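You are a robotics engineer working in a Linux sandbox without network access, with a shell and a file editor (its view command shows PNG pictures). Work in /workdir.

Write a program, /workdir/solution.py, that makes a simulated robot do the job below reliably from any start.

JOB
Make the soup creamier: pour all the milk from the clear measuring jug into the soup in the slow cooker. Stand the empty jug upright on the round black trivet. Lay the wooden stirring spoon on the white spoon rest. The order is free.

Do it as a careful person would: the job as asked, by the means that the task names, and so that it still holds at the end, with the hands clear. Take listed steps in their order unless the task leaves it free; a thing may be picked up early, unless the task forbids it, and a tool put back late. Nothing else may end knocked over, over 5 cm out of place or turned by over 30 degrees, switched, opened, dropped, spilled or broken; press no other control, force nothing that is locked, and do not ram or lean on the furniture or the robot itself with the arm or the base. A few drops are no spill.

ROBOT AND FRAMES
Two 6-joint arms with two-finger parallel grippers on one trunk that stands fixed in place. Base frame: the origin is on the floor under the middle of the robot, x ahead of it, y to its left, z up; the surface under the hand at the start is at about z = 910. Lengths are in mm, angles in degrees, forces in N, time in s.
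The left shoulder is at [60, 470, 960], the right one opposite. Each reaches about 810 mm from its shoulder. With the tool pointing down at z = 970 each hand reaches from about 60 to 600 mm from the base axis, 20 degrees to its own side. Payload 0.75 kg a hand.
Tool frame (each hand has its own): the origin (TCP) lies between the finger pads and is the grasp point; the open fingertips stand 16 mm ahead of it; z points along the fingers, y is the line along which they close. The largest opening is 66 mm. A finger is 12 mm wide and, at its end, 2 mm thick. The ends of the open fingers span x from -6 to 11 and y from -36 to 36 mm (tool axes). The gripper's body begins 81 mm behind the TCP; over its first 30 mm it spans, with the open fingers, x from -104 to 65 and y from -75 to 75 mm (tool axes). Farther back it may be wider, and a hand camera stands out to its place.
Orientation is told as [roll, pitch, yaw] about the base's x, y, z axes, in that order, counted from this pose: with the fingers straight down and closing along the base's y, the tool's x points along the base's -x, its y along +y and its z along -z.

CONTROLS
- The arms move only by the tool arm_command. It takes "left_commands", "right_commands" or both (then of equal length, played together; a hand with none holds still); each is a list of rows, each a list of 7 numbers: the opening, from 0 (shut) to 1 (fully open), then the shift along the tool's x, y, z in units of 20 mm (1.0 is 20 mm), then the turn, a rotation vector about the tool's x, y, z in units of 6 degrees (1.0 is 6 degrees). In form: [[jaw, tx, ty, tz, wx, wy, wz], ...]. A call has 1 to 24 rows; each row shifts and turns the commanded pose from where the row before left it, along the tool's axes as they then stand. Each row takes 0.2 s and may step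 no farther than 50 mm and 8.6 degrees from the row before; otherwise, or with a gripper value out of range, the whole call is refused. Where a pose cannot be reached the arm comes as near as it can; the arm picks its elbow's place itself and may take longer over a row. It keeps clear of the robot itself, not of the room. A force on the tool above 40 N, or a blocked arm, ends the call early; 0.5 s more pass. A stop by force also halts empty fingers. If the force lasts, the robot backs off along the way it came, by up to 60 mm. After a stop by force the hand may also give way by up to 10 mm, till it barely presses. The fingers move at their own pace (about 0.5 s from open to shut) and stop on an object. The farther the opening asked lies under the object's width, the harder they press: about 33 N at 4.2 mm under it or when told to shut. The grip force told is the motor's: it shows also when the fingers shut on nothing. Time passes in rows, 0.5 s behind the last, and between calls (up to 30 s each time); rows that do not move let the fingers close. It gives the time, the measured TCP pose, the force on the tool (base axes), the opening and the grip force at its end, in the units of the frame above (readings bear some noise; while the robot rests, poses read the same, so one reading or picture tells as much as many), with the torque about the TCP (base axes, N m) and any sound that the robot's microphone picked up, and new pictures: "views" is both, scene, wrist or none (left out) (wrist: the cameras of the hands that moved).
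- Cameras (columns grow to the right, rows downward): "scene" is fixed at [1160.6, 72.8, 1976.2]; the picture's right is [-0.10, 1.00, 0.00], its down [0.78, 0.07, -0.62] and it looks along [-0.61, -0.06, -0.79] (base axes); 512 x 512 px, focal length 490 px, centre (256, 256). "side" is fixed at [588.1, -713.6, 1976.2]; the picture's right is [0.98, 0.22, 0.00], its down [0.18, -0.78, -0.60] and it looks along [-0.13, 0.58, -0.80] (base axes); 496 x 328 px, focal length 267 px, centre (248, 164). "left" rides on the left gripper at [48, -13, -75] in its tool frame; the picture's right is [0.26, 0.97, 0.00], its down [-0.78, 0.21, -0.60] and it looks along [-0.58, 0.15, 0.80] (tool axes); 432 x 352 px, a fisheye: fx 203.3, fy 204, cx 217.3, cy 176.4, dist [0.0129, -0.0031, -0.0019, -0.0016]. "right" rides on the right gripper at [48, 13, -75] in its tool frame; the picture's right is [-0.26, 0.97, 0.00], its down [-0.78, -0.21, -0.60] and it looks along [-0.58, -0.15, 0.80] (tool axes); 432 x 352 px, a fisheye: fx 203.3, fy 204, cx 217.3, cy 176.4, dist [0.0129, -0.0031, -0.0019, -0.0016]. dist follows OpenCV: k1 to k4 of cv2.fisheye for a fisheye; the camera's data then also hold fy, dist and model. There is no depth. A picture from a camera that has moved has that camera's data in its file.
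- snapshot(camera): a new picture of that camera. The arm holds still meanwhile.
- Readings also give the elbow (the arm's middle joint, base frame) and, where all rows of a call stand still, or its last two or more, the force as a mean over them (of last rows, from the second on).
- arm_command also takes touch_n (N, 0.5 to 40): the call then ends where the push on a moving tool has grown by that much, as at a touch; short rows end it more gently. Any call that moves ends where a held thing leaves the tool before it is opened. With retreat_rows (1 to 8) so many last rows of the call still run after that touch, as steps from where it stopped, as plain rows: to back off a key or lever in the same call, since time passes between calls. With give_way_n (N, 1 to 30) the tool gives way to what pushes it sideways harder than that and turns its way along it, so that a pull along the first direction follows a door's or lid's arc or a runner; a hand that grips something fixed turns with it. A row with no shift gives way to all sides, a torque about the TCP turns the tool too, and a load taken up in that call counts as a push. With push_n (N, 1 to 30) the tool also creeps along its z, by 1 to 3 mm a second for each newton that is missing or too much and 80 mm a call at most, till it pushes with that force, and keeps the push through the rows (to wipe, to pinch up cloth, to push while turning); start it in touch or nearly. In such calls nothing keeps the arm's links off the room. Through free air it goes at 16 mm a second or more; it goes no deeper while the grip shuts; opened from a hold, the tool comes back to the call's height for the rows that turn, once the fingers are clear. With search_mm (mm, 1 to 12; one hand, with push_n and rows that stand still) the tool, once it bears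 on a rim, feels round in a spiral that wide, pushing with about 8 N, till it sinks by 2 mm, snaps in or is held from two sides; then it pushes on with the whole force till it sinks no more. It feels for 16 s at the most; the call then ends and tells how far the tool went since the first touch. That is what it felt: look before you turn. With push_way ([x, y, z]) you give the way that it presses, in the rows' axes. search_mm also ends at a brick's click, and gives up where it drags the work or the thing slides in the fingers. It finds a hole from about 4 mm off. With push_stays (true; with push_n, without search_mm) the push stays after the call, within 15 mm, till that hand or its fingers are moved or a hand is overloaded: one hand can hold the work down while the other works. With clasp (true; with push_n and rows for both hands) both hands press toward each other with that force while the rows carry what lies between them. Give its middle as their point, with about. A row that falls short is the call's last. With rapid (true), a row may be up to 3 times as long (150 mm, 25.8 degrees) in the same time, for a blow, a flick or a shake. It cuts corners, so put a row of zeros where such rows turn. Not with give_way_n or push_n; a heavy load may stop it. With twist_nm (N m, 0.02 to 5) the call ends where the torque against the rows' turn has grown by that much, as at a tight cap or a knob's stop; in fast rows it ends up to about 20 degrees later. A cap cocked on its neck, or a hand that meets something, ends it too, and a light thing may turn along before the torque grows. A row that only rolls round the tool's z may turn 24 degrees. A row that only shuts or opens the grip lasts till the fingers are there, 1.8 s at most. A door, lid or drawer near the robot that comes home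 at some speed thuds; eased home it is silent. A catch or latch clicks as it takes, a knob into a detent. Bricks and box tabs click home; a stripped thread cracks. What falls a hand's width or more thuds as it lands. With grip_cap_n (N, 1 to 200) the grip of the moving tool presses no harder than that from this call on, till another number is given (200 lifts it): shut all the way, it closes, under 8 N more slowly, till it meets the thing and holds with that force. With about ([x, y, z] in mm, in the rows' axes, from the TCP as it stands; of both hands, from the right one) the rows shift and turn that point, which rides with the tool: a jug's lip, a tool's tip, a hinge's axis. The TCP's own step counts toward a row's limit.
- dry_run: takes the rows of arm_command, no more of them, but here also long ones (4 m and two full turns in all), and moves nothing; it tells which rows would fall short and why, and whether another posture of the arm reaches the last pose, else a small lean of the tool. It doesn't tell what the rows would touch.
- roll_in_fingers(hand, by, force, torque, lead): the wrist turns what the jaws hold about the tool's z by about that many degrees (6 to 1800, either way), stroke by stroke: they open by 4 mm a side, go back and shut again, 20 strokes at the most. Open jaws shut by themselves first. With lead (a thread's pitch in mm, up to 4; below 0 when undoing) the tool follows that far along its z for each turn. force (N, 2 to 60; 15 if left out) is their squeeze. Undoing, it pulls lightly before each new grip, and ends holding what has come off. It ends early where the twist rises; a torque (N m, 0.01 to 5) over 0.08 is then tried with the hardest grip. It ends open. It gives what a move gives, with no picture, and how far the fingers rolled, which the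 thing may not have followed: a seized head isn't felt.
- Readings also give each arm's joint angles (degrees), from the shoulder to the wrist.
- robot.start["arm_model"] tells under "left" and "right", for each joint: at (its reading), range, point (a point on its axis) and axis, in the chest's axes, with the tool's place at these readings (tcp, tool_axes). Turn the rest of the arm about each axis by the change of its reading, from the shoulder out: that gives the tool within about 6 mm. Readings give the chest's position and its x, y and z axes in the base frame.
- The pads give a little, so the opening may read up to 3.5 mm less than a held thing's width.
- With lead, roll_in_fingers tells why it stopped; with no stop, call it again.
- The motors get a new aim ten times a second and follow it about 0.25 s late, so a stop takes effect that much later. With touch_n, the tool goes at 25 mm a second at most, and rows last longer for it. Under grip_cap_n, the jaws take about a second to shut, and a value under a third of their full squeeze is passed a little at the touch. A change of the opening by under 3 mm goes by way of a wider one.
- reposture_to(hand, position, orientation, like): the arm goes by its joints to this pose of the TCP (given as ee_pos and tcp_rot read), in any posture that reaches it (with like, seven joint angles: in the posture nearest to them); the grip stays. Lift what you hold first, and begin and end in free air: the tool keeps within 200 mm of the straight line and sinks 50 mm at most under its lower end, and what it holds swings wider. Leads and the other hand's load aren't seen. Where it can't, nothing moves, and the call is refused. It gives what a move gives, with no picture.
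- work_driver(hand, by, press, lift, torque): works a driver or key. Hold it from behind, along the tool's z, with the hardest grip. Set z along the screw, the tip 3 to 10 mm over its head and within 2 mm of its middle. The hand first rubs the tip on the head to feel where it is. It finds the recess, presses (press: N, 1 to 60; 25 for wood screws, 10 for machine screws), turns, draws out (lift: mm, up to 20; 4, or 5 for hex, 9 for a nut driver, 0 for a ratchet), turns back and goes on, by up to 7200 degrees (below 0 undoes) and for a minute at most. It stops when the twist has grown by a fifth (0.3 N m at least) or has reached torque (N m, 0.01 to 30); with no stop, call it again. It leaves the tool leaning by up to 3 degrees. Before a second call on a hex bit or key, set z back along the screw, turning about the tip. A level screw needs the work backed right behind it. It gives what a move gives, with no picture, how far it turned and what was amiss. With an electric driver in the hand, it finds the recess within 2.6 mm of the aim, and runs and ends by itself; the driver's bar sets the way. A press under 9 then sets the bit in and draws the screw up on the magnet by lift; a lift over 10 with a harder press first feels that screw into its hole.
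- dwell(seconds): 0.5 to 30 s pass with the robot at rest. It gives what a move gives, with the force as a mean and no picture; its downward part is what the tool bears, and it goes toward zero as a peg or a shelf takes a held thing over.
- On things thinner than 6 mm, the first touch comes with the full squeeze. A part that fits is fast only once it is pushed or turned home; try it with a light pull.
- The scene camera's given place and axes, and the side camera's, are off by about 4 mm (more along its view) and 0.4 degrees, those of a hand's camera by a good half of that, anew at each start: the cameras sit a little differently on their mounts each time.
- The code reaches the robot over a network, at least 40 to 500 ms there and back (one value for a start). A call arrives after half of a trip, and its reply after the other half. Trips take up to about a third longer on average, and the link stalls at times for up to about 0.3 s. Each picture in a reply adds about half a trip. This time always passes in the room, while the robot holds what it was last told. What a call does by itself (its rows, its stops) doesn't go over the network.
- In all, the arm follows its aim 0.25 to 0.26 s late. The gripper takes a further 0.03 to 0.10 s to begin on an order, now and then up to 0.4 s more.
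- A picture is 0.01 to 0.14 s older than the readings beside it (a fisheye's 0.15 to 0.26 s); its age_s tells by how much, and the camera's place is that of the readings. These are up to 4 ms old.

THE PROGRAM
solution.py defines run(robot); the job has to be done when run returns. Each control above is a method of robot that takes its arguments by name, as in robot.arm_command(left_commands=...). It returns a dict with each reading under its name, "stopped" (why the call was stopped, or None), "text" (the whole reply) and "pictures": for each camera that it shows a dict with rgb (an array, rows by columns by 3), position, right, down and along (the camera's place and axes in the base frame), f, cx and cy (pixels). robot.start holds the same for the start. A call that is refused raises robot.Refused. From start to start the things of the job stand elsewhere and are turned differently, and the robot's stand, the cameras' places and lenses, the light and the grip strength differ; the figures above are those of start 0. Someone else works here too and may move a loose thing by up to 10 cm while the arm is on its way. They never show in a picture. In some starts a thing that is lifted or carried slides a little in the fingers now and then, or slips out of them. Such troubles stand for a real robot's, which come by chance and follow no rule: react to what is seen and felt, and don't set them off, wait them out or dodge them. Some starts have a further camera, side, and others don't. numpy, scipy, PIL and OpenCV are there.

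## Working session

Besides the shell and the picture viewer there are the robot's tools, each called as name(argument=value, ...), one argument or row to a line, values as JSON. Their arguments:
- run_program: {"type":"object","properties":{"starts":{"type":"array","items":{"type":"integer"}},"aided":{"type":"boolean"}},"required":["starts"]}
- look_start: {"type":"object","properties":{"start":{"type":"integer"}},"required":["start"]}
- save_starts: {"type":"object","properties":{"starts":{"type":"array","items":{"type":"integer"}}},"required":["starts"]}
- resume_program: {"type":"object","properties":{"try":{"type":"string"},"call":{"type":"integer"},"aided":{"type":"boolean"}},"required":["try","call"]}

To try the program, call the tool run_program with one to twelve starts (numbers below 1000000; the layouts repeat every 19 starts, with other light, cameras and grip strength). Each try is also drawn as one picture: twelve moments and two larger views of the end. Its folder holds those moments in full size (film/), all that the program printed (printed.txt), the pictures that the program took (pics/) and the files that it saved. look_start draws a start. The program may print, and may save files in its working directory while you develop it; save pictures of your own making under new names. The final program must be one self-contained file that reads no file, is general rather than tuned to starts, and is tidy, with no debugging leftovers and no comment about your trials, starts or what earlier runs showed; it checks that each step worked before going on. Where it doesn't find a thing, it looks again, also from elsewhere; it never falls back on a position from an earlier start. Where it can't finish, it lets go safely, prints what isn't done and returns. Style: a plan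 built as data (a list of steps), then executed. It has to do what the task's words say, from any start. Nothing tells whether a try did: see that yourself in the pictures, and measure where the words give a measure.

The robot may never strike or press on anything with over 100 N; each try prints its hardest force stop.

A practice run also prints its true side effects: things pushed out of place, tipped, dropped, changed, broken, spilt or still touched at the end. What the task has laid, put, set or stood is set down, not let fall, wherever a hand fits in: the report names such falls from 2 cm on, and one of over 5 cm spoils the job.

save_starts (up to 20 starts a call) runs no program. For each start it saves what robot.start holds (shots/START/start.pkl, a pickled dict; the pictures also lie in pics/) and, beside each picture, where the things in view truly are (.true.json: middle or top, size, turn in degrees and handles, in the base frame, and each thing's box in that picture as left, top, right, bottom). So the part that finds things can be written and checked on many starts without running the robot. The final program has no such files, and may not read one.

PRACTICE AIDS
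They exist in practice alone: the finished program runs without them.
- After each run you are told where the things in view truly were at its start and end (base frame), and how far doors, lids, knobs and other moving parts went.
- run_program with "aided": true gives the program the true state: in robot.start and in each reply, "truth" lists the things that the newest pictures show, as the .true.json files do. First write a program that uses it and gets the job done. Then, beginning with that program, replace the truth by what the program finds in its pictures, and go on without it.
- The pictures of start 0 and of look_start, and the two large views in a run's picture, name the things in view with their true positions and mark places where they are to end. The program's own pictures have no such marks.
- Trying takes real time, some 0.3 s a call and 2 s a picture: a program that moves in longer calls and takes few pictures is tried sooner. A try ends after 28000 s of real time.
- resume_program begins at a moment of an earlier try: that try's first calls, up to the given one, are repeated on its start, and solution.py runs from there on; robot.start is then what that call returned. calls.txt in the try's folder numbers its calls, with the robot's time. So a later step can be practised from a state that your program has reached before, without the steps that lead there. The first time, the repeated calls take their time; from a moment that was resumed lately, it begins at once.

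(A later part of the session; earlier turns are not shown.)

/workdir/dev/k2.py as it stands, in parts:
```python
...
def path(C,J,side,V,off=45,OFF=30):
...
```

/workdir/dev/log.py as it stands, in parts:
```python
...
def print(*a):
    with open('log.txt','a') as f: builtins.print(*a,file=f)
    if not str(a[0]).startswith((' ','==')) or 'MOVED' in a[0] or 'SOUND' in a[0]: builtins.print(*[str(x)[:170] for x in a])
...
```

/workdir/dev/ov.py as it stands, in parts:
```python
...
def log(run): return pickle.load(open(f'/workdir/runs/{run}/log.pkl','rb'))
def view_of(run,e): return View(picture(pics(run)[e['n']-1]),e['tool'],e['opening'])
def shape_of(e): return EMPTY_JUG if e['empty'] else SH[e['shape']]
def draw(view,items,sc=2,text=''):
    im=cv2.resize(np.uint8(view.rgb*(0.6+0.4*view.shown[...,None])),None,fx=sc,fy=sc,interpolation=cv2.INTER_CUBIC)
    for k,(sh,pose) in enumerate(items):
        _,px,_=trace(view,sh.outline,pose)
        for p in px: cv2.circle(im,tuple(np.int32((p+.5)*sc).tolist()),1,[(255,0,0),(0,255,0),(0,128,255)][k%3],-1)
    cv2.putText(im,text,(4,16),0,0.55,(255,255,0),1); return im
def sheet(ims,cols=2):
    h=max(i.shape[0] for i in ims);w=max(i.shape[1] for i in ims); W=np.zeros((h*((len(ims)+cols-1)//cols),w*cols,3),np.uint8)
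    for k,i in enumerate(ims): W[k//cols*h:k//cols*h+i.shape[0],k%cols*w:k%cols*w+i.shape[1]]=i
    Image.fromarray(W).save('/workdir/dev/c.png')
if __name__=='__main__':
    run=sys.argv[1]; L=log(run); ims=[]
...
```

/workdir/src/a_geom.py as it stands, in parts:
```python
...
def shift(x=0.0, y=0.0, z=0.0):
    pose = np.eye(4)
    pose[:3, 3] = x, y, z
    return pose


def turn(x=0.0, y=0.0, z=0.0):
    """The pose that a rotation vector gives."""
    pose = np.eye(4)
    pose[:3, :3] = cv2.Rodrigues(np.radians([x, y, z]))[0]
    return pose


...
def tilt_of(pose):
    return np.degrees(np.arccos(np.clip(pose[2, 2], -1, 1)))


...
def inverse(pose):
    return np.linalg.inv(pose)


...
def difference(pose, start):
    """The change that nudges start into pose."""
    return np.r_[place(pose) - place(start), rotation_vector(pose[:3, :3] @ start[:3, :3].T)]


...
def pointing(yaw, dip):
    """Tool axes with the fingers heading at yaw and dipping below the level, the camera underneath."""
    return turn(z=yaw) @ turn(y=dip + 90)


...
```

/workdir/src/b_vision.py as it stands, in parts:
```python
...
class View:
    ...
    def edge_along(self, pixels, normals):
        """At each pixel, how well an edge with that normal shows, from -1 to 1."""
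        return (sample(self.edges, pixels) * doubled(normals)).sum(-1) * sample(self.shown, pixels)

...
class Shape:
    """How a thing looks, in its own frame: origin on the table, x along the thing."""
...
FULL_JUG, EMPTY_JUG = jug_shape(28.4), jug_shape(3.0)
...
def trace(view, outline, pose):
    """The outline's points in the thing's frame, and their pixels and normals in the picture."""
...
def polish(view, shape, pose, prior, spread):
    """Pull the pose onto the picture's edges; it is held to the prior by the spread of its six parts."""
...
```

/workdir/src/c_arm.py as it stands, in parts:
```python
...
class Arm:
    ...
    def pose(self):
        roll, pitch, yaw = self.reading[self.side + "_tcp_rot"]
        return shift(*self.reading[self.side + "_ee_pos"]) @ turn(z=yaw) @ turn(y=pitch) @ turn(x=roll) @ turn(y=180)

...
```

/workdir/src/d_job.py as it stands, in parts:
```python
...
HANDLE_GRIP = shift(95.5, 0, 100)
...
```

run_program(
  starts=[26,29,33,34,36,37,38,39],
  aided=true,
)

```text
start 26: the program ran to its end; ended at 238 s after 161 calls; force stops 0; side effects: none; picture: runs/017_start26/film.png
truly, at the start (base frame, mm): measuring jug middle [380.0, 165.0, 983.0], turned 90.0 degrees; stoneware crock middle [650.0, 250.0, 1055.0], turned 76.0 degrees; trivet middle [420.0, -80.0, 920.0], turned 90.0 degrees; wooden spoon middle [399.0, -350.0, 917.0], turned 90.0 degrees; spoon rest middle [522.0, -301.0, 925.0], turned -77.0 degrees; pepper shaker middle [360.0, -580.0, 954.0], turned 130.0 degrees; carrot piece middle [590.0, 351.0, 1094.0], turned 76.0 degrees; potato chunk middle [583.0, 311.0, 1093.0], turned 76.0 degrees; potato chunk middle [593.0, 349.0, 1072.0], turned 76.0 degrees; potato chunk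 middle [592.0, 311.0, 1072.0], turned 76.0 degrees; carrot piece middle [574.0, 273.0, 1093.0], turned 76.0 degrees; beef crumble middle [600.0, 313.0, 1094.0], turned 76.0 degrees; potato chunk middle [591.0, 311.0, 1040.0], turned 76.0 degrees; potato chunk middle [589.0, 275.0, 1072.0], turned 76.0 degrees; slow cooker cord middle [348.0, 345.0, 822.0]; potato chunk middle [597.0, 263.0, 1094.0], turned 76.0 degrees
truly, at the end (base frame, mm): measuring jug middle [414.0, -56.0, 1001.0], turned 62.0 degrees; stoneware crock middle [650.0, 250.0, 1055.0], turned 76.0 degrees; trivet middle [419.0, -81.0, 920.0], turned 90.0 degrees; wooden spoon middle [521.0, -283.0, 936.0], turned -73.0 degrees; spoon rest middle [522.0, -301.0, 925.0], turned -77.0 degrees; pepper shaker middle [360.0, -580.0, 954.0], turned 130.0 degrees; carrot piece middle [590.0, 351.0, 1094.0], turned 76.0 degrees; potato chunk middle [583.0, 311.0, 1093.0], turned 76.0 degrees; potato chunk middle [593.0, 349.0, 1072.0], turned 76.0 degrees; potato chunk middle [592.0, 311.0, 1072.0], turned 76.0 degrees; carrot piece middle [574.0, 273.0, 1093.0], turned 76.0 degrees; beef crumble middle [600.0, 313.0, 1094.0], turned 76.0 degrees; potato chunk middle [591.0, 311.0, 1040.0], turned 76.0 degrees; potato chunk middle [589.0, 275.0, 1072.0], turned 76.0 degrees; slow cooker cord middle [348.0, 345.0, 822.0]; potato chunk middle [597.0, 263.0, 1094.0], turned 76.0 degrees
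truly, parts that move: left lid clip turns from 90 (shut) to 16 (open) degrees: 16 at the start, 16 to 16 on the way, 16 at the end; right lid clip turns from 90 (shut) to 16 (open) degrees: 16 at the start, 16 to 16 on the way, 16 at the end
Done: lay the spoon on the spoon rest.
Done: pour the milk into the soup and stand the jug on the trivet.

start 29: the program ran to its end; ended at 220 s after 158 calls; force stops 0; side effects: none; picture: runs/017_start29/film.png
truly, at the start (base frame, mm): measuring jug middle [336.0, 176.0, 983.0], turned -95.0 degrees; stoneware crock middle [600.0, 300.0, 1055.0], turned 76.0 degrees; trivet middle [370.0, -30.0, 920.0], turned 90.0 degrees; wooden spoon middle [349.0, -300.0, 917.0], turned 90.0 degrees; spoon rest middle [459.0, -333.0, 925.0], turned 85.0 degrees; pepper shaker middle [310.0, -530.0, 954.0], turned 130.0 degrees; potato chunk middle [533.0, 361.0, 1093.0], turned 76.0 degrees; potato chunk middle [543.0, 399.0, 1072.0], turned 76.0 degrees; carrot piece middle [524.0, 323.0, 1093.0], turned 76.0 degrees; potato chunk middle [542.0, 361.0, 1072.0], turned 76.0 degrees; beef crumble middle [550.0, 363.0, 1094.0], turned 76.0 degrees; potato chunk middle [541.0, 361.0, 1040.0], turned 76.0 degrees; melting cheese piece middle [576.0, 398.0, 1097.0], turned 76.0 degrees; carrot piece middle [553.0, 335.0, 1094.0], turned 76.0 degrees; potato chunk middle [539.0, 325.0, 1072.0], turned 76.0 degrees; potato chunk middle [547.0, 313.0, 1094.0], turned 76.0 degrees
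truly, at the end (base frame, mm): measuring jug middle [355.0, -31.0, 1001.0], turned 176.0 degrees; stoneware crock middle [600.0, 300.0, 1055.0], turned 76.0 degrees; trivet middle [370.0, -30.0, 920.0], turned 90.0 degrees; wooden spoon middle [457.0, -353.0, 932.0], turned 85.0 degrees; spoon rest middle [455.0, -333.0, 925.0], turned 87.0 degrees; pepper shaker middle [310.0, -530.0, 954.0], turned 130.0 degrees; carrot piece middle [540.0, 401.0, 1094.0], turned 76.0 degrees; potato chunk middle [533.0, 361.0, 1093.0], turned 76.0 degrees; potato chunk middle [543.0, 399.0, 1072.0], turned 76.0 degrees; carrot piece middle [524.0, 323.0, 1093.0], turned 76.0 degrees; potato chunk middle [542.0, 361.0, 1072.0], turned 76.0 degrees; beef crumble middle [550.0, 363.0, 1094.0], turned 76.0 degrees; melting cheese piece middle [576.0, 398.0, 1097.0], turned 76.0 degrees; potato chunk middle [539.0, 325.0, 1072.0], turned 76.0 degrees; carrot piece middle [553.0, 335.0, 1094.0], turned 76.0 degrees; potato chunk middle [546.0, 313.0, 1094.0], turned 76.0 degrees
truly, parts that move: left lid clip turns from 90 (shut) to 16 (open) degrees: 16 at the start, 16 to 16 on the way, 16 at the end
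Done: lay the spoon on the spoon rest.
Done: pour the milk into the soup and stand the jug on the trivet.

start 33: the program ran to its end; ended at 289 s after 168 calls; force stops 0; side effects: none; picture: runs/017_start33/film.png
truly, at the start (base frame, mm): measuring jug middle [379.0, 200.0, 983.0], turned 77.0 degrees; stoneware crock middle [650.0, 300.0, 1055.0], turned 76.0 degrees; trivet middle [420.0, -30.0, 920.0], turned 90.0 degrees; wooden spoon middle [379.0, -306.0, 916.0], turned -87.0 degrees; spoon rest middle [518.0, -280.0, 925.0], turned 90.0 degrees; pepper shaker middle [360.0, -530.0, 954.0], turned 130.0 degrees; potato chunk middle [583.0, 361.0, 1093.0], turned 76.0 degrees; potato chunk middle [593.0, 399.0, 1072.0], turned 76.0 degrees; carrot piece middle [574.0, 323.0, 1093.0], turned 76.0 degrees; potato chunk middle [592.0, 361.0, 1072.0], turned 76.0 degrees; beef crumble middle [600.0, 363.0, 1094.0], turned 76.0 degrees; beef chunk middle [597.0, 395.0, 1041.0], turned 76.0 degrees; potato chunk middle [589.0, 325.0, 1072.0], turned 76.0 degrees; potato chunk middle [597.0, 313.0, 1094.0], turned 76.0 degrees; slow cooker cord middle [348.0, 395.0, 822.0]; striped soup bowl middle [475.0, -675.0, 934.0], turned 90.0 degrees
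truly, at the end (base frame, mm): measuring jug middle [425.0, -16.0, 1001.0], turned 65.0 degrees; stoneware crock middle [650.0, 300.0, 1055.0], turned 76.0 degrees; trivet middle [420.0, -31.0, 920.0], turned 90.0 degrees; wooden spoon middle [518.0, -291.0, 932.0], turned 91.0 degrees; spoon rest middle [518.0, -280.0, 925.0], turned 89.0 degrees; pepper shaker middle [360.0, -530.0, 954.0], turned 130.0 degrees; potato chunk middle [583.0, 361.0, 1093.0], turned 76.0 degrees; potato chunk middle [593.0, 399.0, 1072.0], turned 76.0 degrees; carrot piece middle [574.0, 323.0, 1093.0], turned 76.0 degrees; potato chunk middle [592.0, 361.0, 1072.0], turned 76.0 degrees; beef crumble middle [600.0, 363.0, 1094.0], turned 76.0 degrees; beef chunk middle [597.0, 395.0, 1041.0], turned 76.0 degrees; potato chunk middle [589.0, 325.0, 1072.0], turned 76.0 degrees; potato chunk middle [596.0, 313.0, 1094.0], turned 76.0 degrees; striped soup bowl middle [475.0, -675.0, 934.0], turned 90.0 degrees; beef chunk middle [602.0, 390.0, 1008.0], turned 76.0 degrees
truly, parts that move: left lid clip turns from 90 (shut) to 16 (open) degrees: 16 at the start, 16 to 16 on the way, 16 at the end; right lid clip turns from 90 (shut) to 16 (open) degrees: 16 at the start, 16 to 16 on the way, 16 at the end
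Done: lay the spoon on the spoon rest.
Done: pour the milk into the soup and stand the jug on the trivet.

start 34: the program ran to its end; ended at 228 s after 166 calls; force stops 0; side effects: none; picture: runs/017_start34/film.png
truly, at the start (base frame, mm): measuring jug middle [369.0, 184.0, 983.0], turned -103.0 degrees; stoneware crock middle [650.0, 300.0, 1055.0], turned 76.0 degrees; trivet middle [420.0, -30.0, 920.0], turned 90.0 degrees; wooden spoon middle [399.0, -300.0, 917.0], turned 90.0 degrees; spoon rest middle [527.0, -319.0, 925.0], turned 101.0 degrees; pepper shaker middle [360.0, -530.0, 954.0], turned 130.0 degrees; potato chunk middle [583.0, 361.0, 1093.0], turned 76.0 degrees; potato chunk middle [593.0, 399.0, 1072.0], turned 76.0 degrees; carrot piece middle [574.0, 323.0, 1093.0], turned 76.0 degrees; potato chunk middle [592.0, 361.0, 1072.0], turned 76.0 degrees; beef crumble middle [600.0, 363.0, 1094.0], turned 76.0 degrees; potato chunk middle [591.0, 361.0, 1040.0], turned 76.0 degrees; potato chunk middle [589.0, 325.0, 1072.0], turned 76.0 degrees; carrot piece middle [603.0, 335.0, 1094.0], turned 76.0 degrees; melting cheese piece middle [626.0, 398.0, 1097.0], turned 76.0 degrees; potato chunk middle [597.0, 313.0, 1094.0], turned 76.0 degrees
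truly, at the end (base frame, mm): measuring jug middle [408.0, -29.0, 1001.0], turned -173.0 degrees; stoneware crock middle [650.0, 300.0, 1055.0], turned 76.0 degrees; trivet middle [420.0, -30.0, 920.0], turned 90.0 degrees; wooden spoon middle [527.0, -332.0, 931.0], turned 100.0 degrees; spoon rest middle [527.0, -319.0, 925.0], turned 100.0 degrees; pepper shaker middle [360.0, -530.0, 954.0], turned 130.0 degrees; potato chunk middle [583.0, 361.0, 1093.0], turned 76.0 degrees; potato chunk middle [593.0, 399.0, 1072.0], turned 76.0 degrees; carrot piece middle [574.0, 323.0, 1093.0], turned 76.0 degrees; potato chunk middle [592.0, 361.0, 1072.0], turned 76.0 degrees; beef crumble middle [600.0, 363.0, 1094.0], turned 76.0 degrees; potato chunk middle [591.0, 361.0, 1040.0], turned 76.0 degrees; potato chunk middle [589.0, 325.0, 1072.0], turned 76.0 degrees; carrot piece middle [603.0, 335.0, 1094.0], turned 76.0 degrees; melting cheese piece middle [626.0, 398.0, 1097.0], turned 76.0 degrees; potato chunk middle [596.0, 313.0, 1095.0], turned 76.0 degrees
truly, parts that move: left lid clip turns from 90 (shut) to 16 (open) degrees: 16 at the start, 16 to 16 on the way, 16 at the end
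stand jug: the right arm did not get there: out of reach
Done: lay the spoon on the spoon rest.
Done: pour the milk into the soup and stand the jug on the trivet.

start 36: the program ran to its end; ended at 219 s after 154 calls; force stops 0; side effects: none; picture: runs/017_start36/film.png
truly, at the start (base frame, mm): measuring jug middle [380.0, 165.0, 983.0], turned 90.0 degrees; stoneware crock middle [650.0, 250.0, 1055.0], turned 76.0 degrees; trivet middle [420.0, -80.0, 920.0], turned 90.0 degrees; wooden spoon middle [341.0, -368.0, 916.0], turned -92.0 degrees; spoon rest middle [520.0, -344.0, 925.0], turned -78.0 degrees; pepper shaker middle [360.0, -580.0, 954.0], turned 130.0 degrees; carrot piece middle [590.0, 351.0, 1094.0], turned 76.0 degrees; potato chunk middle [583.0, 311.0, 1093.0], turned 76.0 degrees; potato chunk middle [593.0, 349.0, 1072.0], turned 76.0 degrees; potato chunk middle [592.0, 311.0, 1072.0], turned 76.0 degrees; carrot piece middle [574.0, 273.0, 1093.0], turned 76.0 degrees; beef chunk middle [597.0, 345.0, 1041.0], turned 76.0 degrees; beef crumble middle [600.0, 313.0, 1094.0], turned 76.0 degrees; potato chunk middle [591.0, 311.0, 1040.0], turned 76.0 degrees; melting cheese piece middle [626.0, 348.0, 1097.0], turned 76.0 degrees; potato chunk middle [589.0, 275.0, 1072.0], turned 76.0 degrees
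truly, at the end (base frame, mm): measuring jug middle [399.0, -68.0, 1001.0], turned 74.0 degrees; stoneware crock middle [650.0, 250.0, 1055.0], turned 76.0 degrees; trivet middle [420.0, -80.0, 920.0], turned 90.0 degrees; wooden spoon middle [514.0, -327.0, 932.0], turned -78.0 degrees; spoon rest middle [519.0, -344.0, 925.0], turned -78.0 degrees; pepper shaker middle [360.0, -580.0, 954.0], turned 130.0 degrees; carrot piece middle [590.0, 351.0, 1094.0], turned 76.0 degrees; potato chunk middle [583.0, 311.0, 1093.0], turned 76.0 degrees; potato chunk middle [593.0, 349.0, 1072.0], turned 76.0 degrees; potato chunk middle [592.0, 311.0, 1072.0], turned 76.0 degrees; carrot piece middle [574.0, 273.0, 1093.0], turned 76.0 degrees; beef chunk middle [597.0, 345.0, 1041.0], turned 76.0 degrees; beef crumble middle [600.0, 313.0, 1094.0], turned 76.0 degrees; potato chunk middle [591.0, 311.0, 1040.0], turned 76.0 degrees; melting cheese piece middle [626.0, 348.0, 1097.0], turned 76.0 degrees; potato chunk middle [589.0, 275.0, 1072.0], turned 76.0 degrees
truly, parts that move: left lid clip turns from 90 (shut) to 16 (open) degrees: 16 at the start, 16 to 16 on the way, 16 at the end; right lid clip turns from 90 (shut) to 16 (open) degrees: 16 at the start, 16 to 16 on the way, 16 at the end
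Done: lay the spoon on the spoon rest.
Done: pour the milk into the soup and stand the jug on the trivet.

start 37: the program ran to its end; ended at 239 s after 158 calls; force stops 0; side effects: none; picture: runs/017_start37/film.png
truly, at the start (base frame, mm): measuring jug middle [330.0, 215.0, 983.0], turned 90.0 degrees; stoneware crock middle [600.0, 300.0, 1055.0], turned 76.0 degrees; trivet middle [370.0, -30.0, 920.0], turned 90.0 degrees; wooden spoon middle [364.0, -313.0, 917.0], turned -93.0 degrees; spoon rest middle [468.0, -280.0, 925.0], turned 90.0 degrees; pepper shaker middle [310.0, -530.0, 954.0], turned 130.0 degrees; potato chunk middle [533.0, 361.0, 1093.0], turned 76.0 degrees; potato chunk middle [543.0, 399.0, 1072.0], turned 76.0 degrees; carrot piece middle [524.0, 323.0, 1093.0], turned 76.0 degrees; potato chunk middle [542.0, 361.0, 1072.0], turned 76.0 degrees; beef crumble middle [550.0, 363.0, 1094.0], turned 76.0 degrees; melting cheese piece middle [576.0, 398.0, 1097.0], turned 76.0 degrees; potato chunk middle [539.0, 325.0, 1072.0], turned 76.0 degrees; carrot piece middle [553.0, 335.0, 1094.0], turned 76.0 degrees; potato chunk middle [547.0, 313.0, 1094.0], turned 76.0 degrees; beef chunk middle [538.0, 326.0, 1044.0], turned 76.0 degrees
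truly, at the end (base frame, mm): measuring jug middle [375.0, -19.0, 1001.0], turned 65.0 degrees; stoneware crock middle [600.0, 300.0, 1055.0], turned 76.0 degrees; trivet middle [370.0, -31.0, 920.0], turned 90.0 degrees; wooden spoon middle [465.0, -293.0, 931.0], turned 90.0 degrees; spoon rest middle [468.0, -280.0, 925.0], turned 90.0 degrees; pepper shaker middle [310.0, -530.0, 954.0], turned 130.0 degrees; potato chunk middle [533.0, 361.0, 1093.0], turned 76.0 degrees; potato chunk middle [543.0, 399.0, 1072.0], turned 76.0 degrees; carrot piece middle [524.0, 323.0, 1093.0], turned 76.0 degrees; potato chunk middle [542.0, 361.0, 1072.0], turned 76.0 degrees; beef crumble middle [550.0, 363.0, 1094.0], turned 76.0 degrees; melting cheese piece middle [576.0, 398.0, 1097.0], turned 76.0 degrees; potato chunk middle [539.0, 325.0, 1072.0], turned 76.0 degrees; carrot piece middle [553.0, 335.0, 1094.0], turned 76.0 degrees; potato chunk middle [546.0, 313.0, 1094.0], turned 76.0 degrees; beef chunk middle [538.0, 326.0, 1044.0], turned 76.0 degrees
truly, parts that move: left lid clip turns from 90 (shut) to 16 (open) degrees: 16 at the start, 16 to 16 on the way, 16 at the end; right lid clip turns from 90 (shut) to 16 (open) degrees: 16 at the start, 16 to 16 on the way, 16 at the end
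Done: lay the spoon on the spoon rest.
Done: pour the milk into the soup and stand the jug on the trivet.

start 38: the program ran to its end; ended at 245 s after 159 calls; force stops 0; side effects: none; picture: runs/017_start38/film.png
truly, at the start (base frame, mm): measuring jug middle [380.0, 165.0, 983.0], turned 90.0 degrees; stoneware crock middle [650.0, 250.0, 1055.0], turned 76.0 degrees; trivet middle [420.0, -80.0, 920.0], turned 90.0 degrees; wooden spoon middle [391.0, -369.0, 917.0], turned 104.0 degrees; spoon rest middle [526.0, -372.0, 925.0], turned 87.0 degrees; pepper shaker middle [360.0, -580.0, 954.0], turned 130.0 degrees; potato chunk middle [583.0, 311.0, 1093.0], turned 76.0 degrees; potato chunk middle [593.0, 349.0, 1072.0], turned 76.0 degrees; potato chunk middle [592.0, 311.0, 1072.0], turned 76.0 degrees; carrot piece middle [574.0, 273.0, 1093.0], turned 76.0 degrees; beef crumble middle [600.0, 313.0, 1094.0], turned 76.0 degrees; potato chunk middle [591.0, 311.0, 1040.0], turned 76.0 degrees; melting cheese piece middle [626.0, 348.0, 1097.0], turned 76.0 degrees; potato chunk middle [589.0, 275.0, 1072.0], turned 76.0 degrees; carrot piece middle [603.0, 285.0, 1094.0], turned 76.0 degrees; slow cooker cord middle [348.0, 345.0, 822.0]
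truly, at the end (base frame, mm): measuring jug middle [427.0, -70.0, 1001.0], turned 63.0 degrees; stoneware crock middle [650.0, 250.0, 1055.0], turned 76.0 degrees; trivet middle [419.0, -80.0, 920.0], turned 91.0 degrees; wooden spoon middle [524.0, -385.0, 932.0], turned 87.0 degrees; spoon rest middle [524.0, -373.0, 925.0], turned 87.0 degrees; pepper shaker middle [360.0, -580.0, 954.0], turned 130.0 degrees; potato chunk middle [583.0, 311.0, 1093.0], turned 76.0 degrees; potato chunk middle [593.0, 349.0, 1072.0], turned 76.0 degrees; potato chunk middle [592.0, 311.0, 1072.0], turned 76.0 degrees; carrot piece middle [574.0, 273.0, 1093.0], turned 76.0 degrees; beef crumble middle [600.0, 313.0, 1094.0], turned 76.0 degrees; potato chunk middle [591.0, 311.0, 1040.0], turned 76.0 degrees; melting cheese piece middle [626.0, 348.0, 1097.0], turned 76.0 degrees; potato chunk middle [589.0, 275.0, 1072.0], turned 76.0 degrees; carrot piece middle [603.0, 285.0, 1094.0], turned 76.0 degrees; slow cooker cord middle [348.0, 345.0, 822.0]
truly, parts that move: left lid clip turns from 90 (shut) to 16 (open) degrees: 16 at the start, 16 to 16 on the way, 16 at the end; right lid clip turns from 90 (shut) to 16 (open) degrees: 16 at the start, 16 to 16 on the way, 16 at the end
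Done: lay the spoon on the spoon rest.
Done: pour the milk into the soup and stand the jug on the trivet.

start 39: the program ran to its end; ended at 236 s after 167 calls; force stops 0; side effects: none; picture: runs/017_start39/film.png
truly, at the start (base frame, mm): measuring jug middle [430.0, 215.0, 983.0], turned 90.0 degrees; stoneware crock middle [700.0, 300.0, 1055.0], turned 76.0 degrees; trivet middle [470.0, -30.0, 920.0], turned 90.0 degrees; wooden spoon middle [449.0, -300.0, 917.0], turned 90.0 degrees; spoon rest middle [595.0, -327.0, 925.0], turned -89.0 degrees; pepper shaker middle [410.0, -530.0, 954.0], turned 130.0 degrees; potato chunk middle [633.0, 361.0, 1093.0], turned 76.0 degrees; slow cooker cord middle [398.0, 395.0, 822.0]; carrot piece middle [624.0, 323.0, 1093.0], turned 76.0 degrees; potato chunk middle [642.0, 361.0, 1072.0], turned 76.0 degrees; beef crumble middle [650.0, 363.0, 1094.0], turned 76.0 degrees; striped soup bowl middle [525.0, -675.0, 934.0], turned 90.0 degrees; potato chunk middle [639.0, 325.0, 1072.0], turned 76.0 degrees; carrot piece middle [653.0, 335.0, 1094.0], turned 76.0 degrees; potato chunk middle [647.0, 313.0, 1094.0], turned 76.0 degrees; melting cheese piece middle [676.0, 398.0, 1097.0], turned 76.0 degrees
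truly, at the end (base frame, mm): measuring jug middle [478.0, -29.0, 1001.0], turned 67.0 degrees; stoneware crock middle [700.0, 300.0, 1055.0], turned 76.0 degrees; trivet middle [470.0, -30.0, 920.0], turned 90.0 degrees; wooden spoon middle [591.0, -317.0, 932.0], turned -87.0 degrees; spoon rest middle [596.0, -327.0, 925.0], turned -91.0 degrees; pepper shaker middle [410.0, -530.0, 954.0], turned 130.0 degrees; potato chunk middle [633.0, 361.0, 1093.0], turned 76.0 degrees; slow cooker cord middle [398.0, 395.0, 822.0]; carrot piece middle [624.0, 323.0, 1093.0], turned 76.0 degrees; potato chunk middle [642.0, 361.0, 1072.0], turned 76.0 degrees; striped soup bowl middle [525.0, -675.0, 934.0], turned 90.0 degrees; beef crumble middle [650.0, 363.0, 1094.0], turned 76.0 degrees; potato chunk middle [639.0, 325.0, 1072.0], turned 76.0 degrees; carrot piece middle [653.0, 335.0, 1094.0], turned 76.0 degrees; potato chunk middle [646.0, 313.0, 1094.0], turned 76.0 degrees; melting cheese piece middle [676.0, 398.0, 1097.0], turned 76.0 degrees
truly, parts that move: left lid clip turns from 90 (shut) to 16 (open) degrees: 16 at the start, 16 to 16 on the way, 16 at the end
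Done: lay the spoon on the spoon rest.
Done: pour the milk into the soup and stand the jug on the trivet.
```

```bash
cd /workdir && for s in 26 29 33 34 36 37 38 39; do echo "--- $s"; grep -E "^   left (move|grasped|released)" runs/017_start$s/log.txt | sed -E 's/.*left (\w+) t ([0-9]+).*tw (\S+) gf (\S+) w (\S+) q.*/\1 \3\/\5/' | sed 's/move //' | tr '\n' ' '; echo; done; sed -n '/== stand_jug/,/== check_jug/p' runs/017_start34/log.txt | grep -v "lower t" | cut -c1-260
```

```text
--- 26
0.02/65.9 -0.04/65.9 -0.04/65.9 grasped -0.20/8.4 0.31/8.4 0.28/8.4 0.29/8.4 0.06/8.4 -0.02/6.3 -0.02/6.3 0.08/6.3 0.07/5.2 0.07/5.2 released -0.09/38.0 -0.10/38.0 0.01/65.9 
--- 29
0.06/66.1 0.05/66.1 0.00/66.1 grasped 0.15/9.3 -0.25/9.7 -0.31/9.7 -0.27/9.7 -0.02/9.6 -0.02/9.3 0.07/9.2 -0.09/9.2 -0.04/9.2 -0.10/9.2 released -0.06/38.3 -0.13/38.3 0.05/65.9 
--- 33
0.07/65.9 0.00/65.9 -0.08/65.9 grasped 0.08/8.8 0.35/8.7 0.29/8.7 0.21/8.2 0.00/7.8 -0.08/7.3 -0.05/7.3 0.03/6.0 0.06/6.0 0.08/6.0 released 0.09/37.9 -0.08/37.9 0.02/65.8 
--- 34
0.03/65.7 -0.04/65.7 -0.02/65.7 grasped 0.22/6.0 -0.26/6.0 -0.26/6.0 -0.23/6.0 -0.07/6.0 0.07/5.8 0.06/5.8 -0.09/5.8 -0.05/5.9 -0.05/5.9 released -0.06/37.9 0.01/37.9 0.05/65.6 
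--- 36
0.05/65.9 -0.07/65.9 -0.01/65.9 grasped 0.07/8.3 0.29/8.3 0.29/8.3 0.31/8.3 0.05/6.2 -0.02/4.9 -0.05/4.9 0.09/3.8 0.11/2.4 0.17/1.7 released 0.02/37.9 -0.06/37.9 -0.03/65.5 
--- 37
0.06/66.1 -0.04/66.1 -0.01/66.1 grasped -0.02/10.0 0.28/10.3 0.25/10.3 0.30/10.3 0.10/9.9 0.02/9.6 -0.04/9.6 0.09/9.6 0.07/9.6 0.02/9.6 released 0.07/37.2 -0.04/37.2 -0.02/65.3 
--- 38
0.04/66.1 -0.06/66.1 0.01/66.1 grasped -0.03/8.3 0.28/6.1 0.29/6.1 0.30/6.1 0.10/6.1 -0.06/6.1 -0.06/6.1 0.13/6.1 0.06/6.1 0.06/6.1 released 0.05/38.2 -0.07/38.2 -0.02/66.0 
--- 39
0.05/65.8 -0.07/65.8 -0.05/65.8 grasped 0.08/7.8 0.35/6.2 0.32/6.2 0.26/6.2 0.09/6.2 -0.04/6.1 -0.06/6.1 0.06/6.0 0.04/6.1 0.05/6.1 released 0.14/38.1 0.00/38.1 0.01/65.9 
== stand_jug
   #31 scene search trivet [430.6 -21.8 913.   -3.   -0.1   0. ] merit 0.75 fit 0.75 shown 1.00 col 0.92 true [420. -30. 920.] yaw 90.0 tilt 0 z [911.0, 929.0]
   #32 side search trivet [220.9 560.6 912.   -1.6  -0.    0.4] merit 0.89 fit 0.89 shown 1.00 col 0.99 true [420. -30. 920.] yaw 90.0 tilt 0 z [911.0, 929.0]
   REPOSTURE {'hand': 'right', 'position': [205.97882095639946, 9.77434229611822, 1197.3048354873442], 'orientation': [6.396672217954325, -22.561089140005944, 34.49950409704497], 'like': [78.0, 34.4, 0.0, 13.4, -11.8, 111.2, 35.2]}
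   right move t 166 [ 206.7   18.6 1177. ] err [  0.7   8.8 -20.3] F [4.1, 24.9, 16.8] tw -0.01 gf 0.1 w 65.9 q [ 77.  30.  25. -11. 106.  36.]   
stand jug: the right arm did not get there: out of reach
== draw_back
   right move t 172 [ 299.7 -467.1 1158.3] err [-1.   2.6  0.3] F [-3.9, 0.9, -2.4] tw -0.03 gf 0.0 w 65.9 q [  1. -19.  91.   0. 109.   1.]   
== find_crock
   #33 scene search slow cooker [656.1 309.5 918.3  76.3  -0.3  -0. ] merit 0.68 fit 0.68 shown 1.00 col 0.95 true [ 650.  300. 1055.] yaw 76.0 tilt 0 z [984.0, 1127.0]
   #34 side search slow cooker [649.5 295.4 920.8  77.    0.5   0.4] merit 0.86 fit 0.86 shown 1.00 col 0.96 true [ 650.  300. 1055.] yaw 76.0 tilt 0 z [984.0, 1127.0]
== pick_up_jug
== pour_milk
== stand_jug
   #35 scene search trivet [430.6 -21.9 912.9  -2.9  -0.1   0. ] merit 0.73 fit 0.73 shown 1.00 col 0.92 true [420. -30. 920.] yaw 90.0 tilt 0 z [911.0, 929.0]
   #36 side search trivet [416.7 -31.4 910.8  -0.2  -0.   -0.2] merit 0.88 fit 0.88 shown 1.00 col 0.95 true [420. -30. 920.] yaw 90.0 tilt 0 z [911.0, 929.0]
   right move t 177 [ 327.7 -221.4 1220.7] err [-2.1 -3.5 -5.2] F [-7.4, -5.3, -8.0] tw -0.03 gf 0.1 w 65.9 q [ 32. -16.  84.  20.  79. -30.]   
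   #37 right spot trivet [412.6 -23.2 914.6  -0.2   0.7   1.2] merit 0.97 fit 0.97 shown 1.00 col 0.97 true [420. -30. 920.] yaw 90.0 tilt 0 z [911.0, 929.0]
   left move t 185 [ 316.   -36.6 1109.9] err [-1.9 -0.3 -3.1] F [0.9, 0.2, 4.7] tw -0.05 gf 32.9 w 5.9 q [ 53.   9.  97.  86.  31. -95.]  true [ 411.9  -16.5 1083. ] yaw -174.0 tilt 5 z [1002.0, 1164.0] 
   #38 right track measuring jug (empty) [ 402.7  -13.7  973.9 -173.7   -0.7    6.1] merit 0.61 fit 0.61 shown 0.95 col 1.00 true [ 414.9  -15.3 1042. ] yaw -173.0 tilt 5 z [961.0, 1123.0]
   #38 right spot trivet [412.4 -24.6 915.7  -1.3   1.9   2.2] merit 0.92 fit 0.92 shown 1.00 col 0.97 true [420. -30. 920.] yaw 90.0 tilt 0 z [911.0, 929.0]
   left move t 191 [ 321.5  -49.9 1068.3] err [ 0.5  1.4 -3.3] F [1.8, 0.0, 3.9] tw -0.05 gf 33.3 w 5.9 q [  54.   14.   98.   92.   28. -106.]  true [ 419.9  -27.5 1047. ] yaw -174.0 tilt 1 z [973.0, 1121.0] 
   #39 right track measuring jug (empty) [ 414.   -20.8  977.8 -173.1    1.5    2.1] merit 0.70 fit 0.70 shown 0.98 col 1.00 true [ 419.9  -27.3 1047. ] yaw -173.0 tilt 1 z [973.0, 1121.0]
   #39 right spot trivet [412.7 -24.3 915.   -3.1   2.3   2.3] merit 0.86 fit 0.86 shown 1.00 col 0.93 true [420. -30. 920.] yaw 90.0 tilt 0 z [911.0, 929.0]
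   left released t 206 [ 321.5  -49.9 1020.3] err [ 0.5  1.4 -7.3] F [0.3, -1.7, 0.1] tw -0.06 gf 0.0 w 37.9 q [  54.   17.  102.  106.   29. -124.]   
      true [ 421.9  -28.3 1002. ] yaw -173.0 tilt 1 z [927.0, 1077.0]
      true [ 421.9  -27.3 1001. ] yaw -173.0 tilt 0 z [928.0, 1075.0]
   left move t 209 [ 319.   -7. 1007.] err [  3.2  -0.4 -20.6] F [9.7, -13.2, -3.6] tw 0.01 gf 0.1 w 37.9 q [  51.   13.  111.  107.   33. -126.]   
   left move t 214 [ 299.6  468.5 1157.5] err [-0.7 -1.6 -1. ] F [-8.7, -1.6, -10.9] tw 0.05 gf 0.0 w 65.6 q [  0. -20.  91.   0. 108.  -0.]   
== check_jug
```

```bash
cd /workdir && python3 dev/ov.py 017_start34 31 32
```

```text
(no output)
```

View /workdir/dev/c.png

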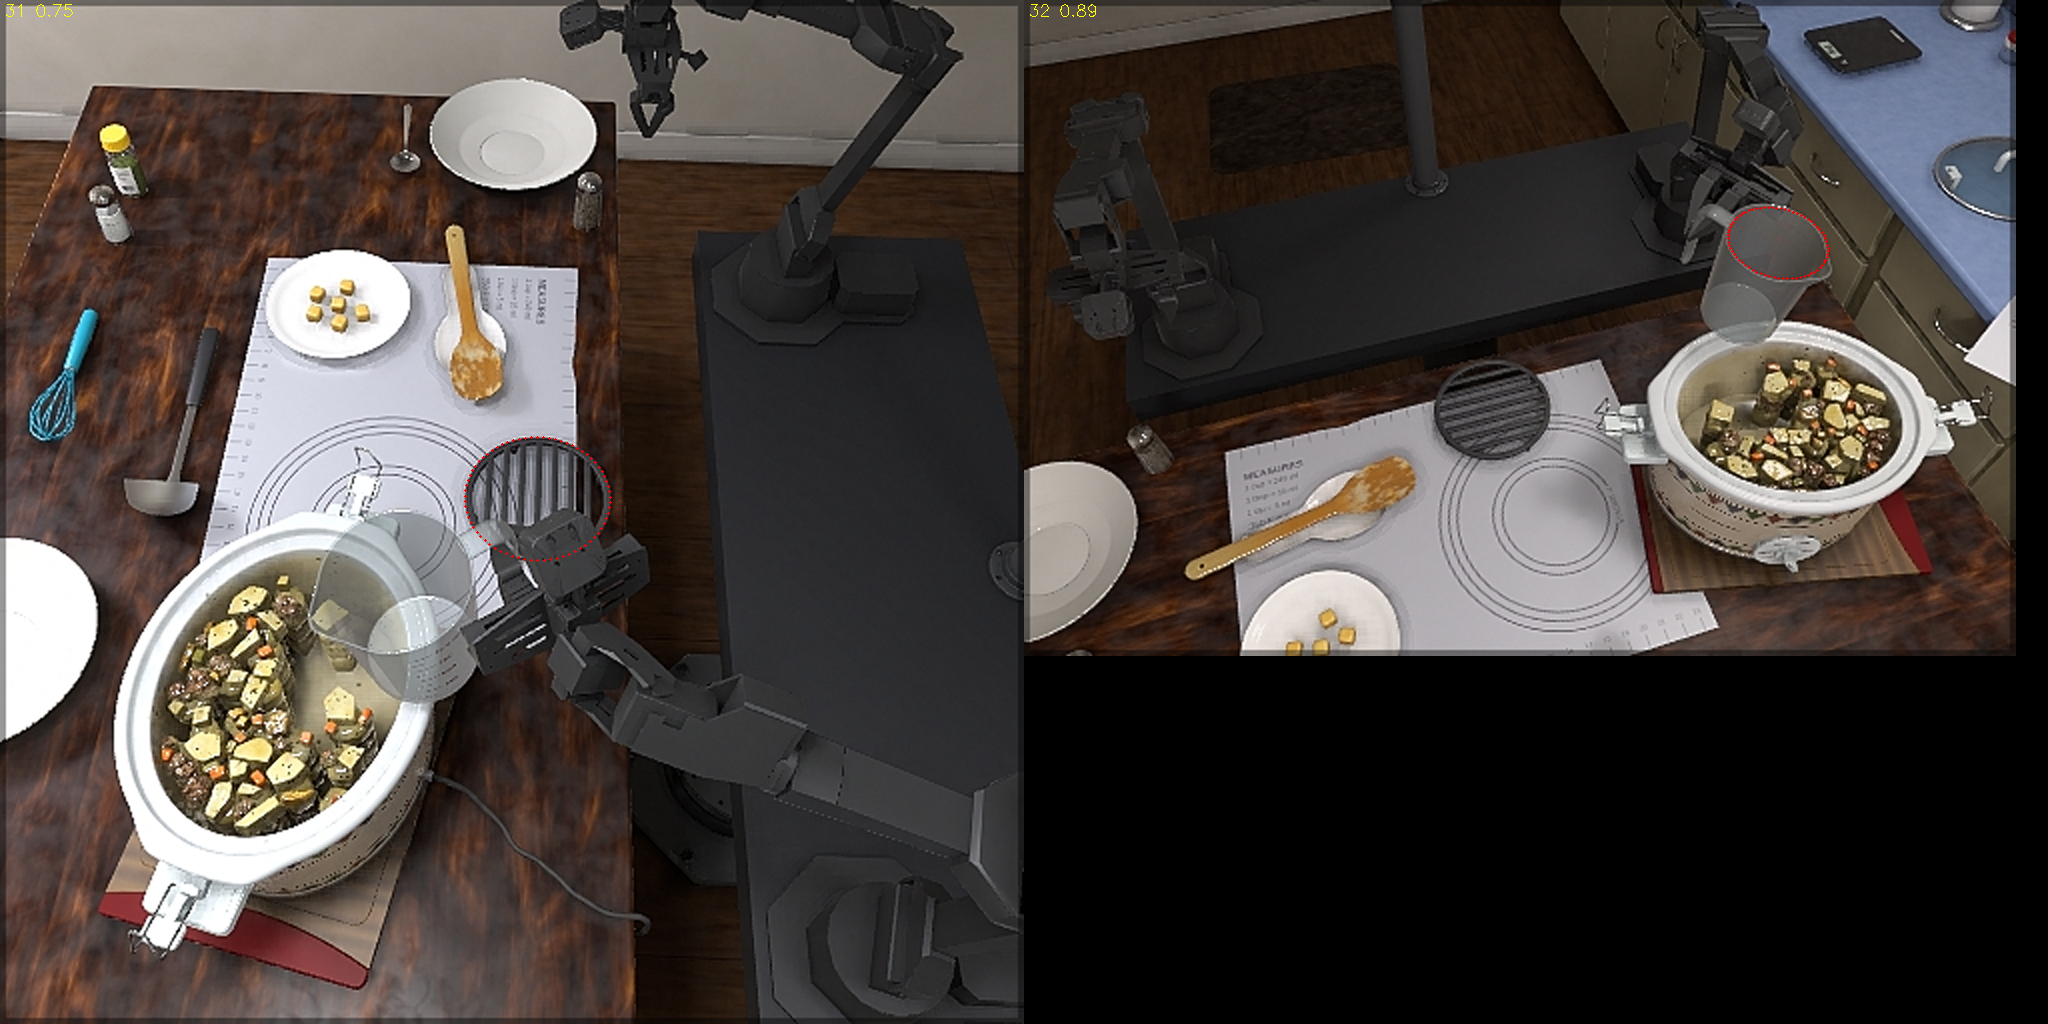

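```bash
cd /workdir && cat > dev/inhand.py <<'EOF'
import sys,time; sys.argv=['x']
exec(open('dev/ov.py').read().split("if __name__")[0])
def in_hand(view, shape, hand, grip):
    slides=[shift(x=down, z=-deep) @ turn(y=swing) for down in range(-8,33,8) for deep in range(-8,49,7) for swing in range(-24,25,4)]
    poses=[hand @ slide @ inverse(grip) for slide in slides]
    sc=[]
    for p in poses:
        _,px,n=trace(view,shape.outline,p); sc.append(view.edge_along(px[None],n[None]).mean())
    found=[polish(view,shape,poses[i],poses[i],np.array([8,8,8,6,6,6.])) for i in np.argsort(sc)[-6:]]
    return max(found,key=lambda s:s.matched)
ims=[]
for run,ns,g in(('016_start5',(29,30,31,34,35,37,41,43),90),('016_start13',(42,43,44,47,48,50,54),90)):
    L=log(run); grip=HANDLE_GRIP@pointing(g,15)@shift(z=4)
    for n in ns:
        e=[e for e in L if e['n']==n][0]; v=view_of(run,e); t=time.time(); s=in_hand(v,shape_of(e),e['tool'],grip)
        print(run,n,difference(inverse(e['tool'])@s.pose@grip,np.eye(4)),'fit %.2f matched %.2f tilt %.0f true %s'%(s.fit,s.matched,tilt_of(s.pose),e['truth']['measuring jug']['tilt']),'%.1fs'%(time.time()-t))
        if run=='016_start5' and n in(30,34,35,37,41,43): ims.append(draw(v,[(shape_of(e),s.pose)],sc=1.3,text=str(n)))
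    for e in [e for e in L if e['cam'] in('left','right') and e['opening']>60][::3]:
        v=view_of(run,e); s=in_hand(v,EMPTY_JUG,e['tool'],grip); print('  neg',e['n'],e['cam'],'fit %.2f matched %.2f'%(s.fit,s.matched))
sheet(ims,3)
EOF
OMP_NUM_THREADS=1 python3 dev/inhand.py
```

```text
016_start5 29 [-0.2  1.6 -0.7  0.5  0.2 -2.4] fit 0.77 matched 0.30 tilt 5 true 3 1.3s
016_start5 30 [ 0.2  1.3 -4.1  0.4 10.  -1.1] fit 0.68 matched 0.23 tilt 8 true 13 1.1s
016_start5 31 [  6.9  -0.2 -11.8  -2.1   0.3  -0.1] fit 0.69 matched 0.21 tilt 2 true 12 1.1s
016_start5 34 [ 0.5  2.2 -2.5  0.2 13.9 -2.6] fit 0.66 matched 0.21 tilt 64 true 62 1.2s
016_start5 35 [ 4.4  1.1 -4.1 -0.1 10.8 -1.3] fit 0.57 matched 0.17 tilt 105 true 105 1.0s
016_start5 37 [ -0.9  -0.7 -33.3   0.6  -7.1   1.5] fit 0.52 matched 0.15 tilt 5 true 15 1.1s
016_start5 41 [ -3.   -0.7 -33.9   2.2  -1.1   1.4] fit 0.59 matched 0.15 tilt 0 true 15 1.0s
016_start5 43 [ -7.8  -0.5 -27.6   3.3   6.6   0.7] fit 0.59 matched 0.16 tilt 4 true 3 1.1s
  neg 3 right fit 0.40 matched 0.11
  neg 10 right fit 0.27 matched 0.09
  neg 24 left fit 0.23 matched 0.11
  neg 27 left fit 0.41 matched 0.26
  neg 42 right fit 0.27 matched 0.11
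  neg 46 right fit 0.23 matched 0.06
  neg 47 right fit 0.33 matched 0.09
016_start13 42 [ 1.9 -1.1  0.9 -0.3 -0.1 -2.7] fit 0.78 matched 0.28 tilt 2 true 3 1.0s
016_start13 43 [ 7.9 -1.8  0.3 -0.8 -3.5 -1.4] fit 0.76 matched 0.26 tilt 6 true 4 1.0s
016_start13 44 [ 2.  -1.  -0.7 -0.6 -2.3 -2.2] fit 0.69 matched 0.25 tilt 4 true 9 1.0s
016_start13 47 [ 2.7 -0.5 -0.1 -0.6 -1.2 -2.4] fit 0.58 matched 0.21 tilt 62 true 67 1.0s
016_start13 48 [18.2 -0.7  1.3 -0.9 -8.9 -0.6] fit 0.48 matched 0.17 tilt 104 true 111 1.1s
016_start13 50 [ 2.3 -1.   0.4 -0.8 -1.  -2. ] fit 0.86 matched 0.28 tilt 3 true 8 1.0s
016_start13 54 [ 1.9 -1.   0.  -0.2 -0.6 -2.1] fit 0.87 matched 0.29 tilt 2 true 7 1.0s
  neg 3 right fit 0.26 matched 0.08
  neg 10 right fit 0.23 matched 0.09
  neg 18 right fit 0.26 matched 0.09
  neg 32 right fit 0.20 matched 0.05
  neg 39 left fit 0.40 matched 0.15
  neg 55 right fit 0.24 matched 0.07
  neg 57 right fit 0.24 matched 0.06
  neg 59 right fit 0.30 matched 0.08
```

View /workdir/dev/c.png

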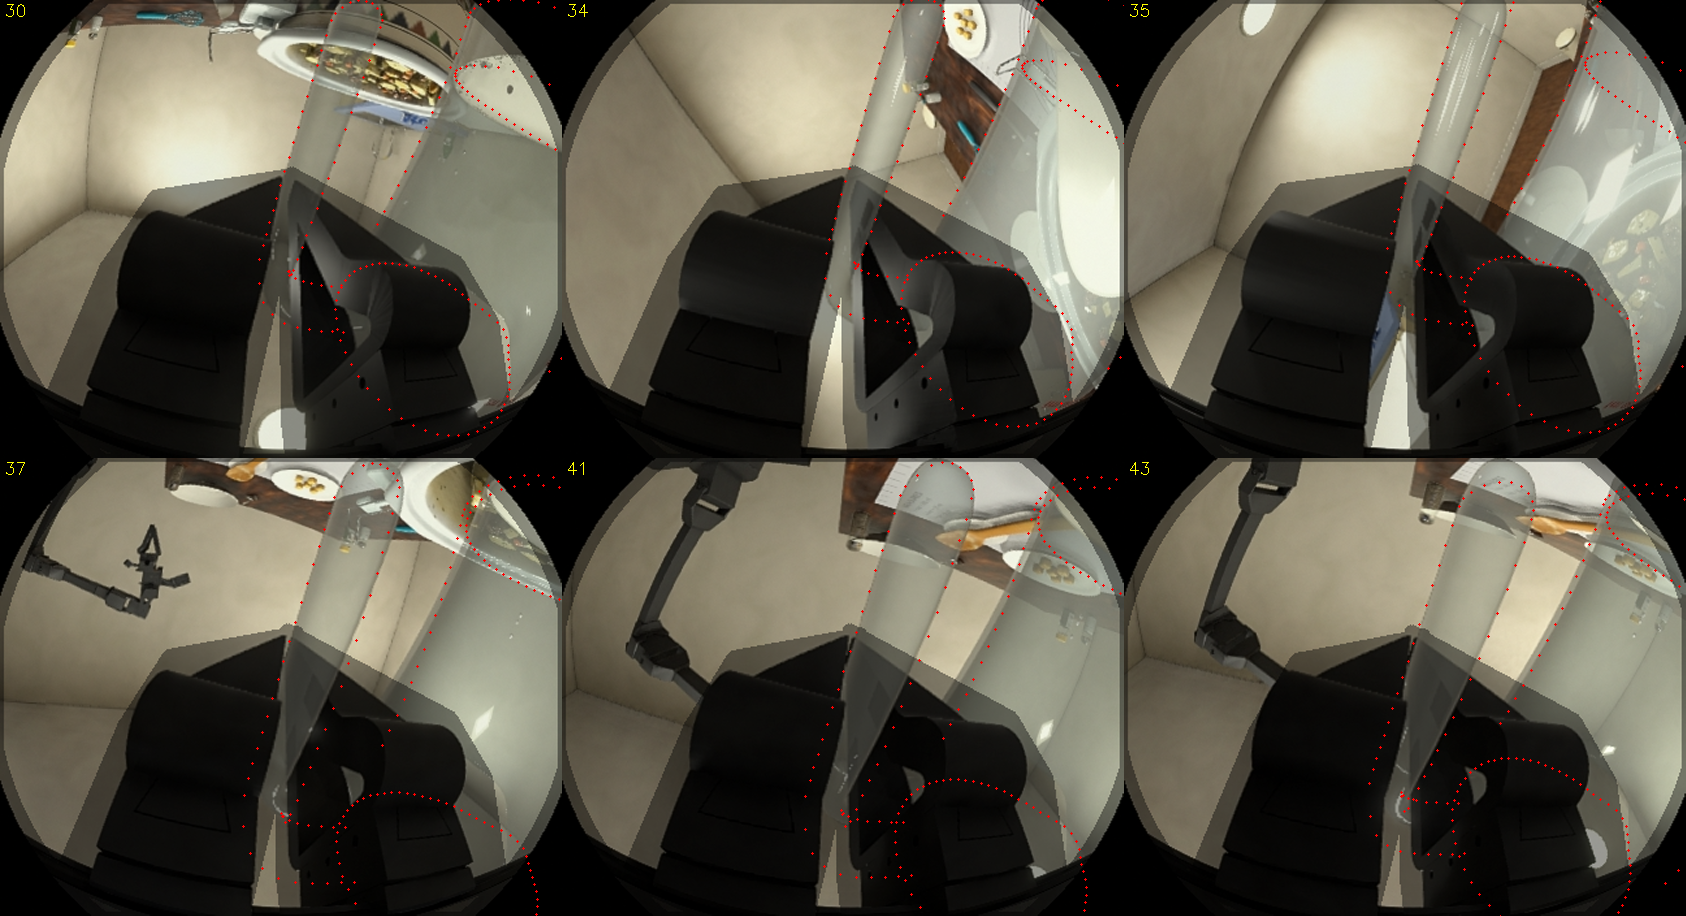

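```bash
cd /workdir && cat > dev/inhand2.py <<'EOF'
import sys,time; sys.argv=['x']
exec(open('dev/ov.py').read().split("if __name__")[0])
JUG_HANDLE=Shape("handle",handle_outline,[],EMPTY_JUG.patch,milk_white,range(1))
def in_hand(view, hand, grip):
    poses=[hand @ shift(z=-deep) @ turn(y=swing) @ inverse(grip) for deep in range(0,46,15) for swing in (-15,0,15)]
    return max((polish(view,JUG_HANDLE,p,p,np.array([8,8,8,8,8,8.])) for p in poses),key=lambda s:s.fit)
ims=[];pos=[];neg=[]
for run,ns,g in(('016_start5',(29,30,31,34,35,36,37,41,43),90),('016_start13',(42,43,44,47,48,49,50,54,56),90)):
    L=log(run); grip=HANDLE_GRIP@pointing(g,15)@shift(z=4)
    for n in ns:
        e=[e for e in L if e['n']==n][0]; v=view_of(run,e); t=time.time(); s=in_hand(v,e['tool'],grip); pos.append(round(s.fit,2))
print(pos,time.time()-t)
for run in sorted(os.path.basename(r) for r in glob.glob('runs/017*')):
    L=log(run)
    for e in [e for e in L if e['cam'] in('left','right') and e['opening']>60 and e['fn']=='spot'][::2]:
        e['opening']=0; v=view_of(run,e); s=in_hand(v,e['tool'],grip); neg.append(round(s.fit,2))
print(sorted(neg))
EOF
OMP_NUM_THREADS=1 python3 dev/inhand2.py; grep -h "left grasped" runs/017*/log.txt | grep -o "gf [0-9.]* w [0-9.]*" | tr '\n' ';'
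```

```text
[np.float64(0.85), np.float64(0.67), np.float64(0.79), np.float64(0.87), np.float64(0.96), np.float64(0.95), np.float64(0.78), np.float64(0.76), np.float64(0.77), np.float64(0.66), np.float64(0.69), np.float64(0.8), np.float64(0.92), np.float64(0.91), np.float64(0.91), np.float64(0.78), np.float64(0.86), np.float64(0.87)] 0.2756333351135254
[np.float64(0.08), np.float64(0.14), np.float64(0.15), np.float64(0.15), np.float64(0.18), np.float64(0.18), np.float64(0.19), np.float64(0.2), np.float64(0.2), np.float64(0.21), np.float64(0.21), np.float64(0.21), np.float64(0.22), np.float64(0.22), np.float64(0.22), np.float64(0.23), np.float64(0.24), np.float64(0.24), np.float64(0.24), np.float64(0.24), np.float64(0.26), np.float64(0.26), np.float64(0.27), np.float64(0.29), np.float64(0.3), np.float64(0.31), np.float64(0.32), np.float64(0.33), np.float64(0.33), np.float64(0.35), np.float64(0.35), np.float64(0.36), np.float64(0.37), np.float64(0.39), np.float64(0.39), np.float64(0.4), np.float64(0.42), np.float64(0.5), np.float64(0.5), np.float64(0.55)]
gf 32.6 w 8.4;gf 24.4 w 9.3;gf 33.2 w 8.8;gf 33.2 w 6.0;gf 25.3 w 8.3;gf 19.8 w 10.0;gf 32.8 w 8.3;gf 30.0 w 7.8;
```

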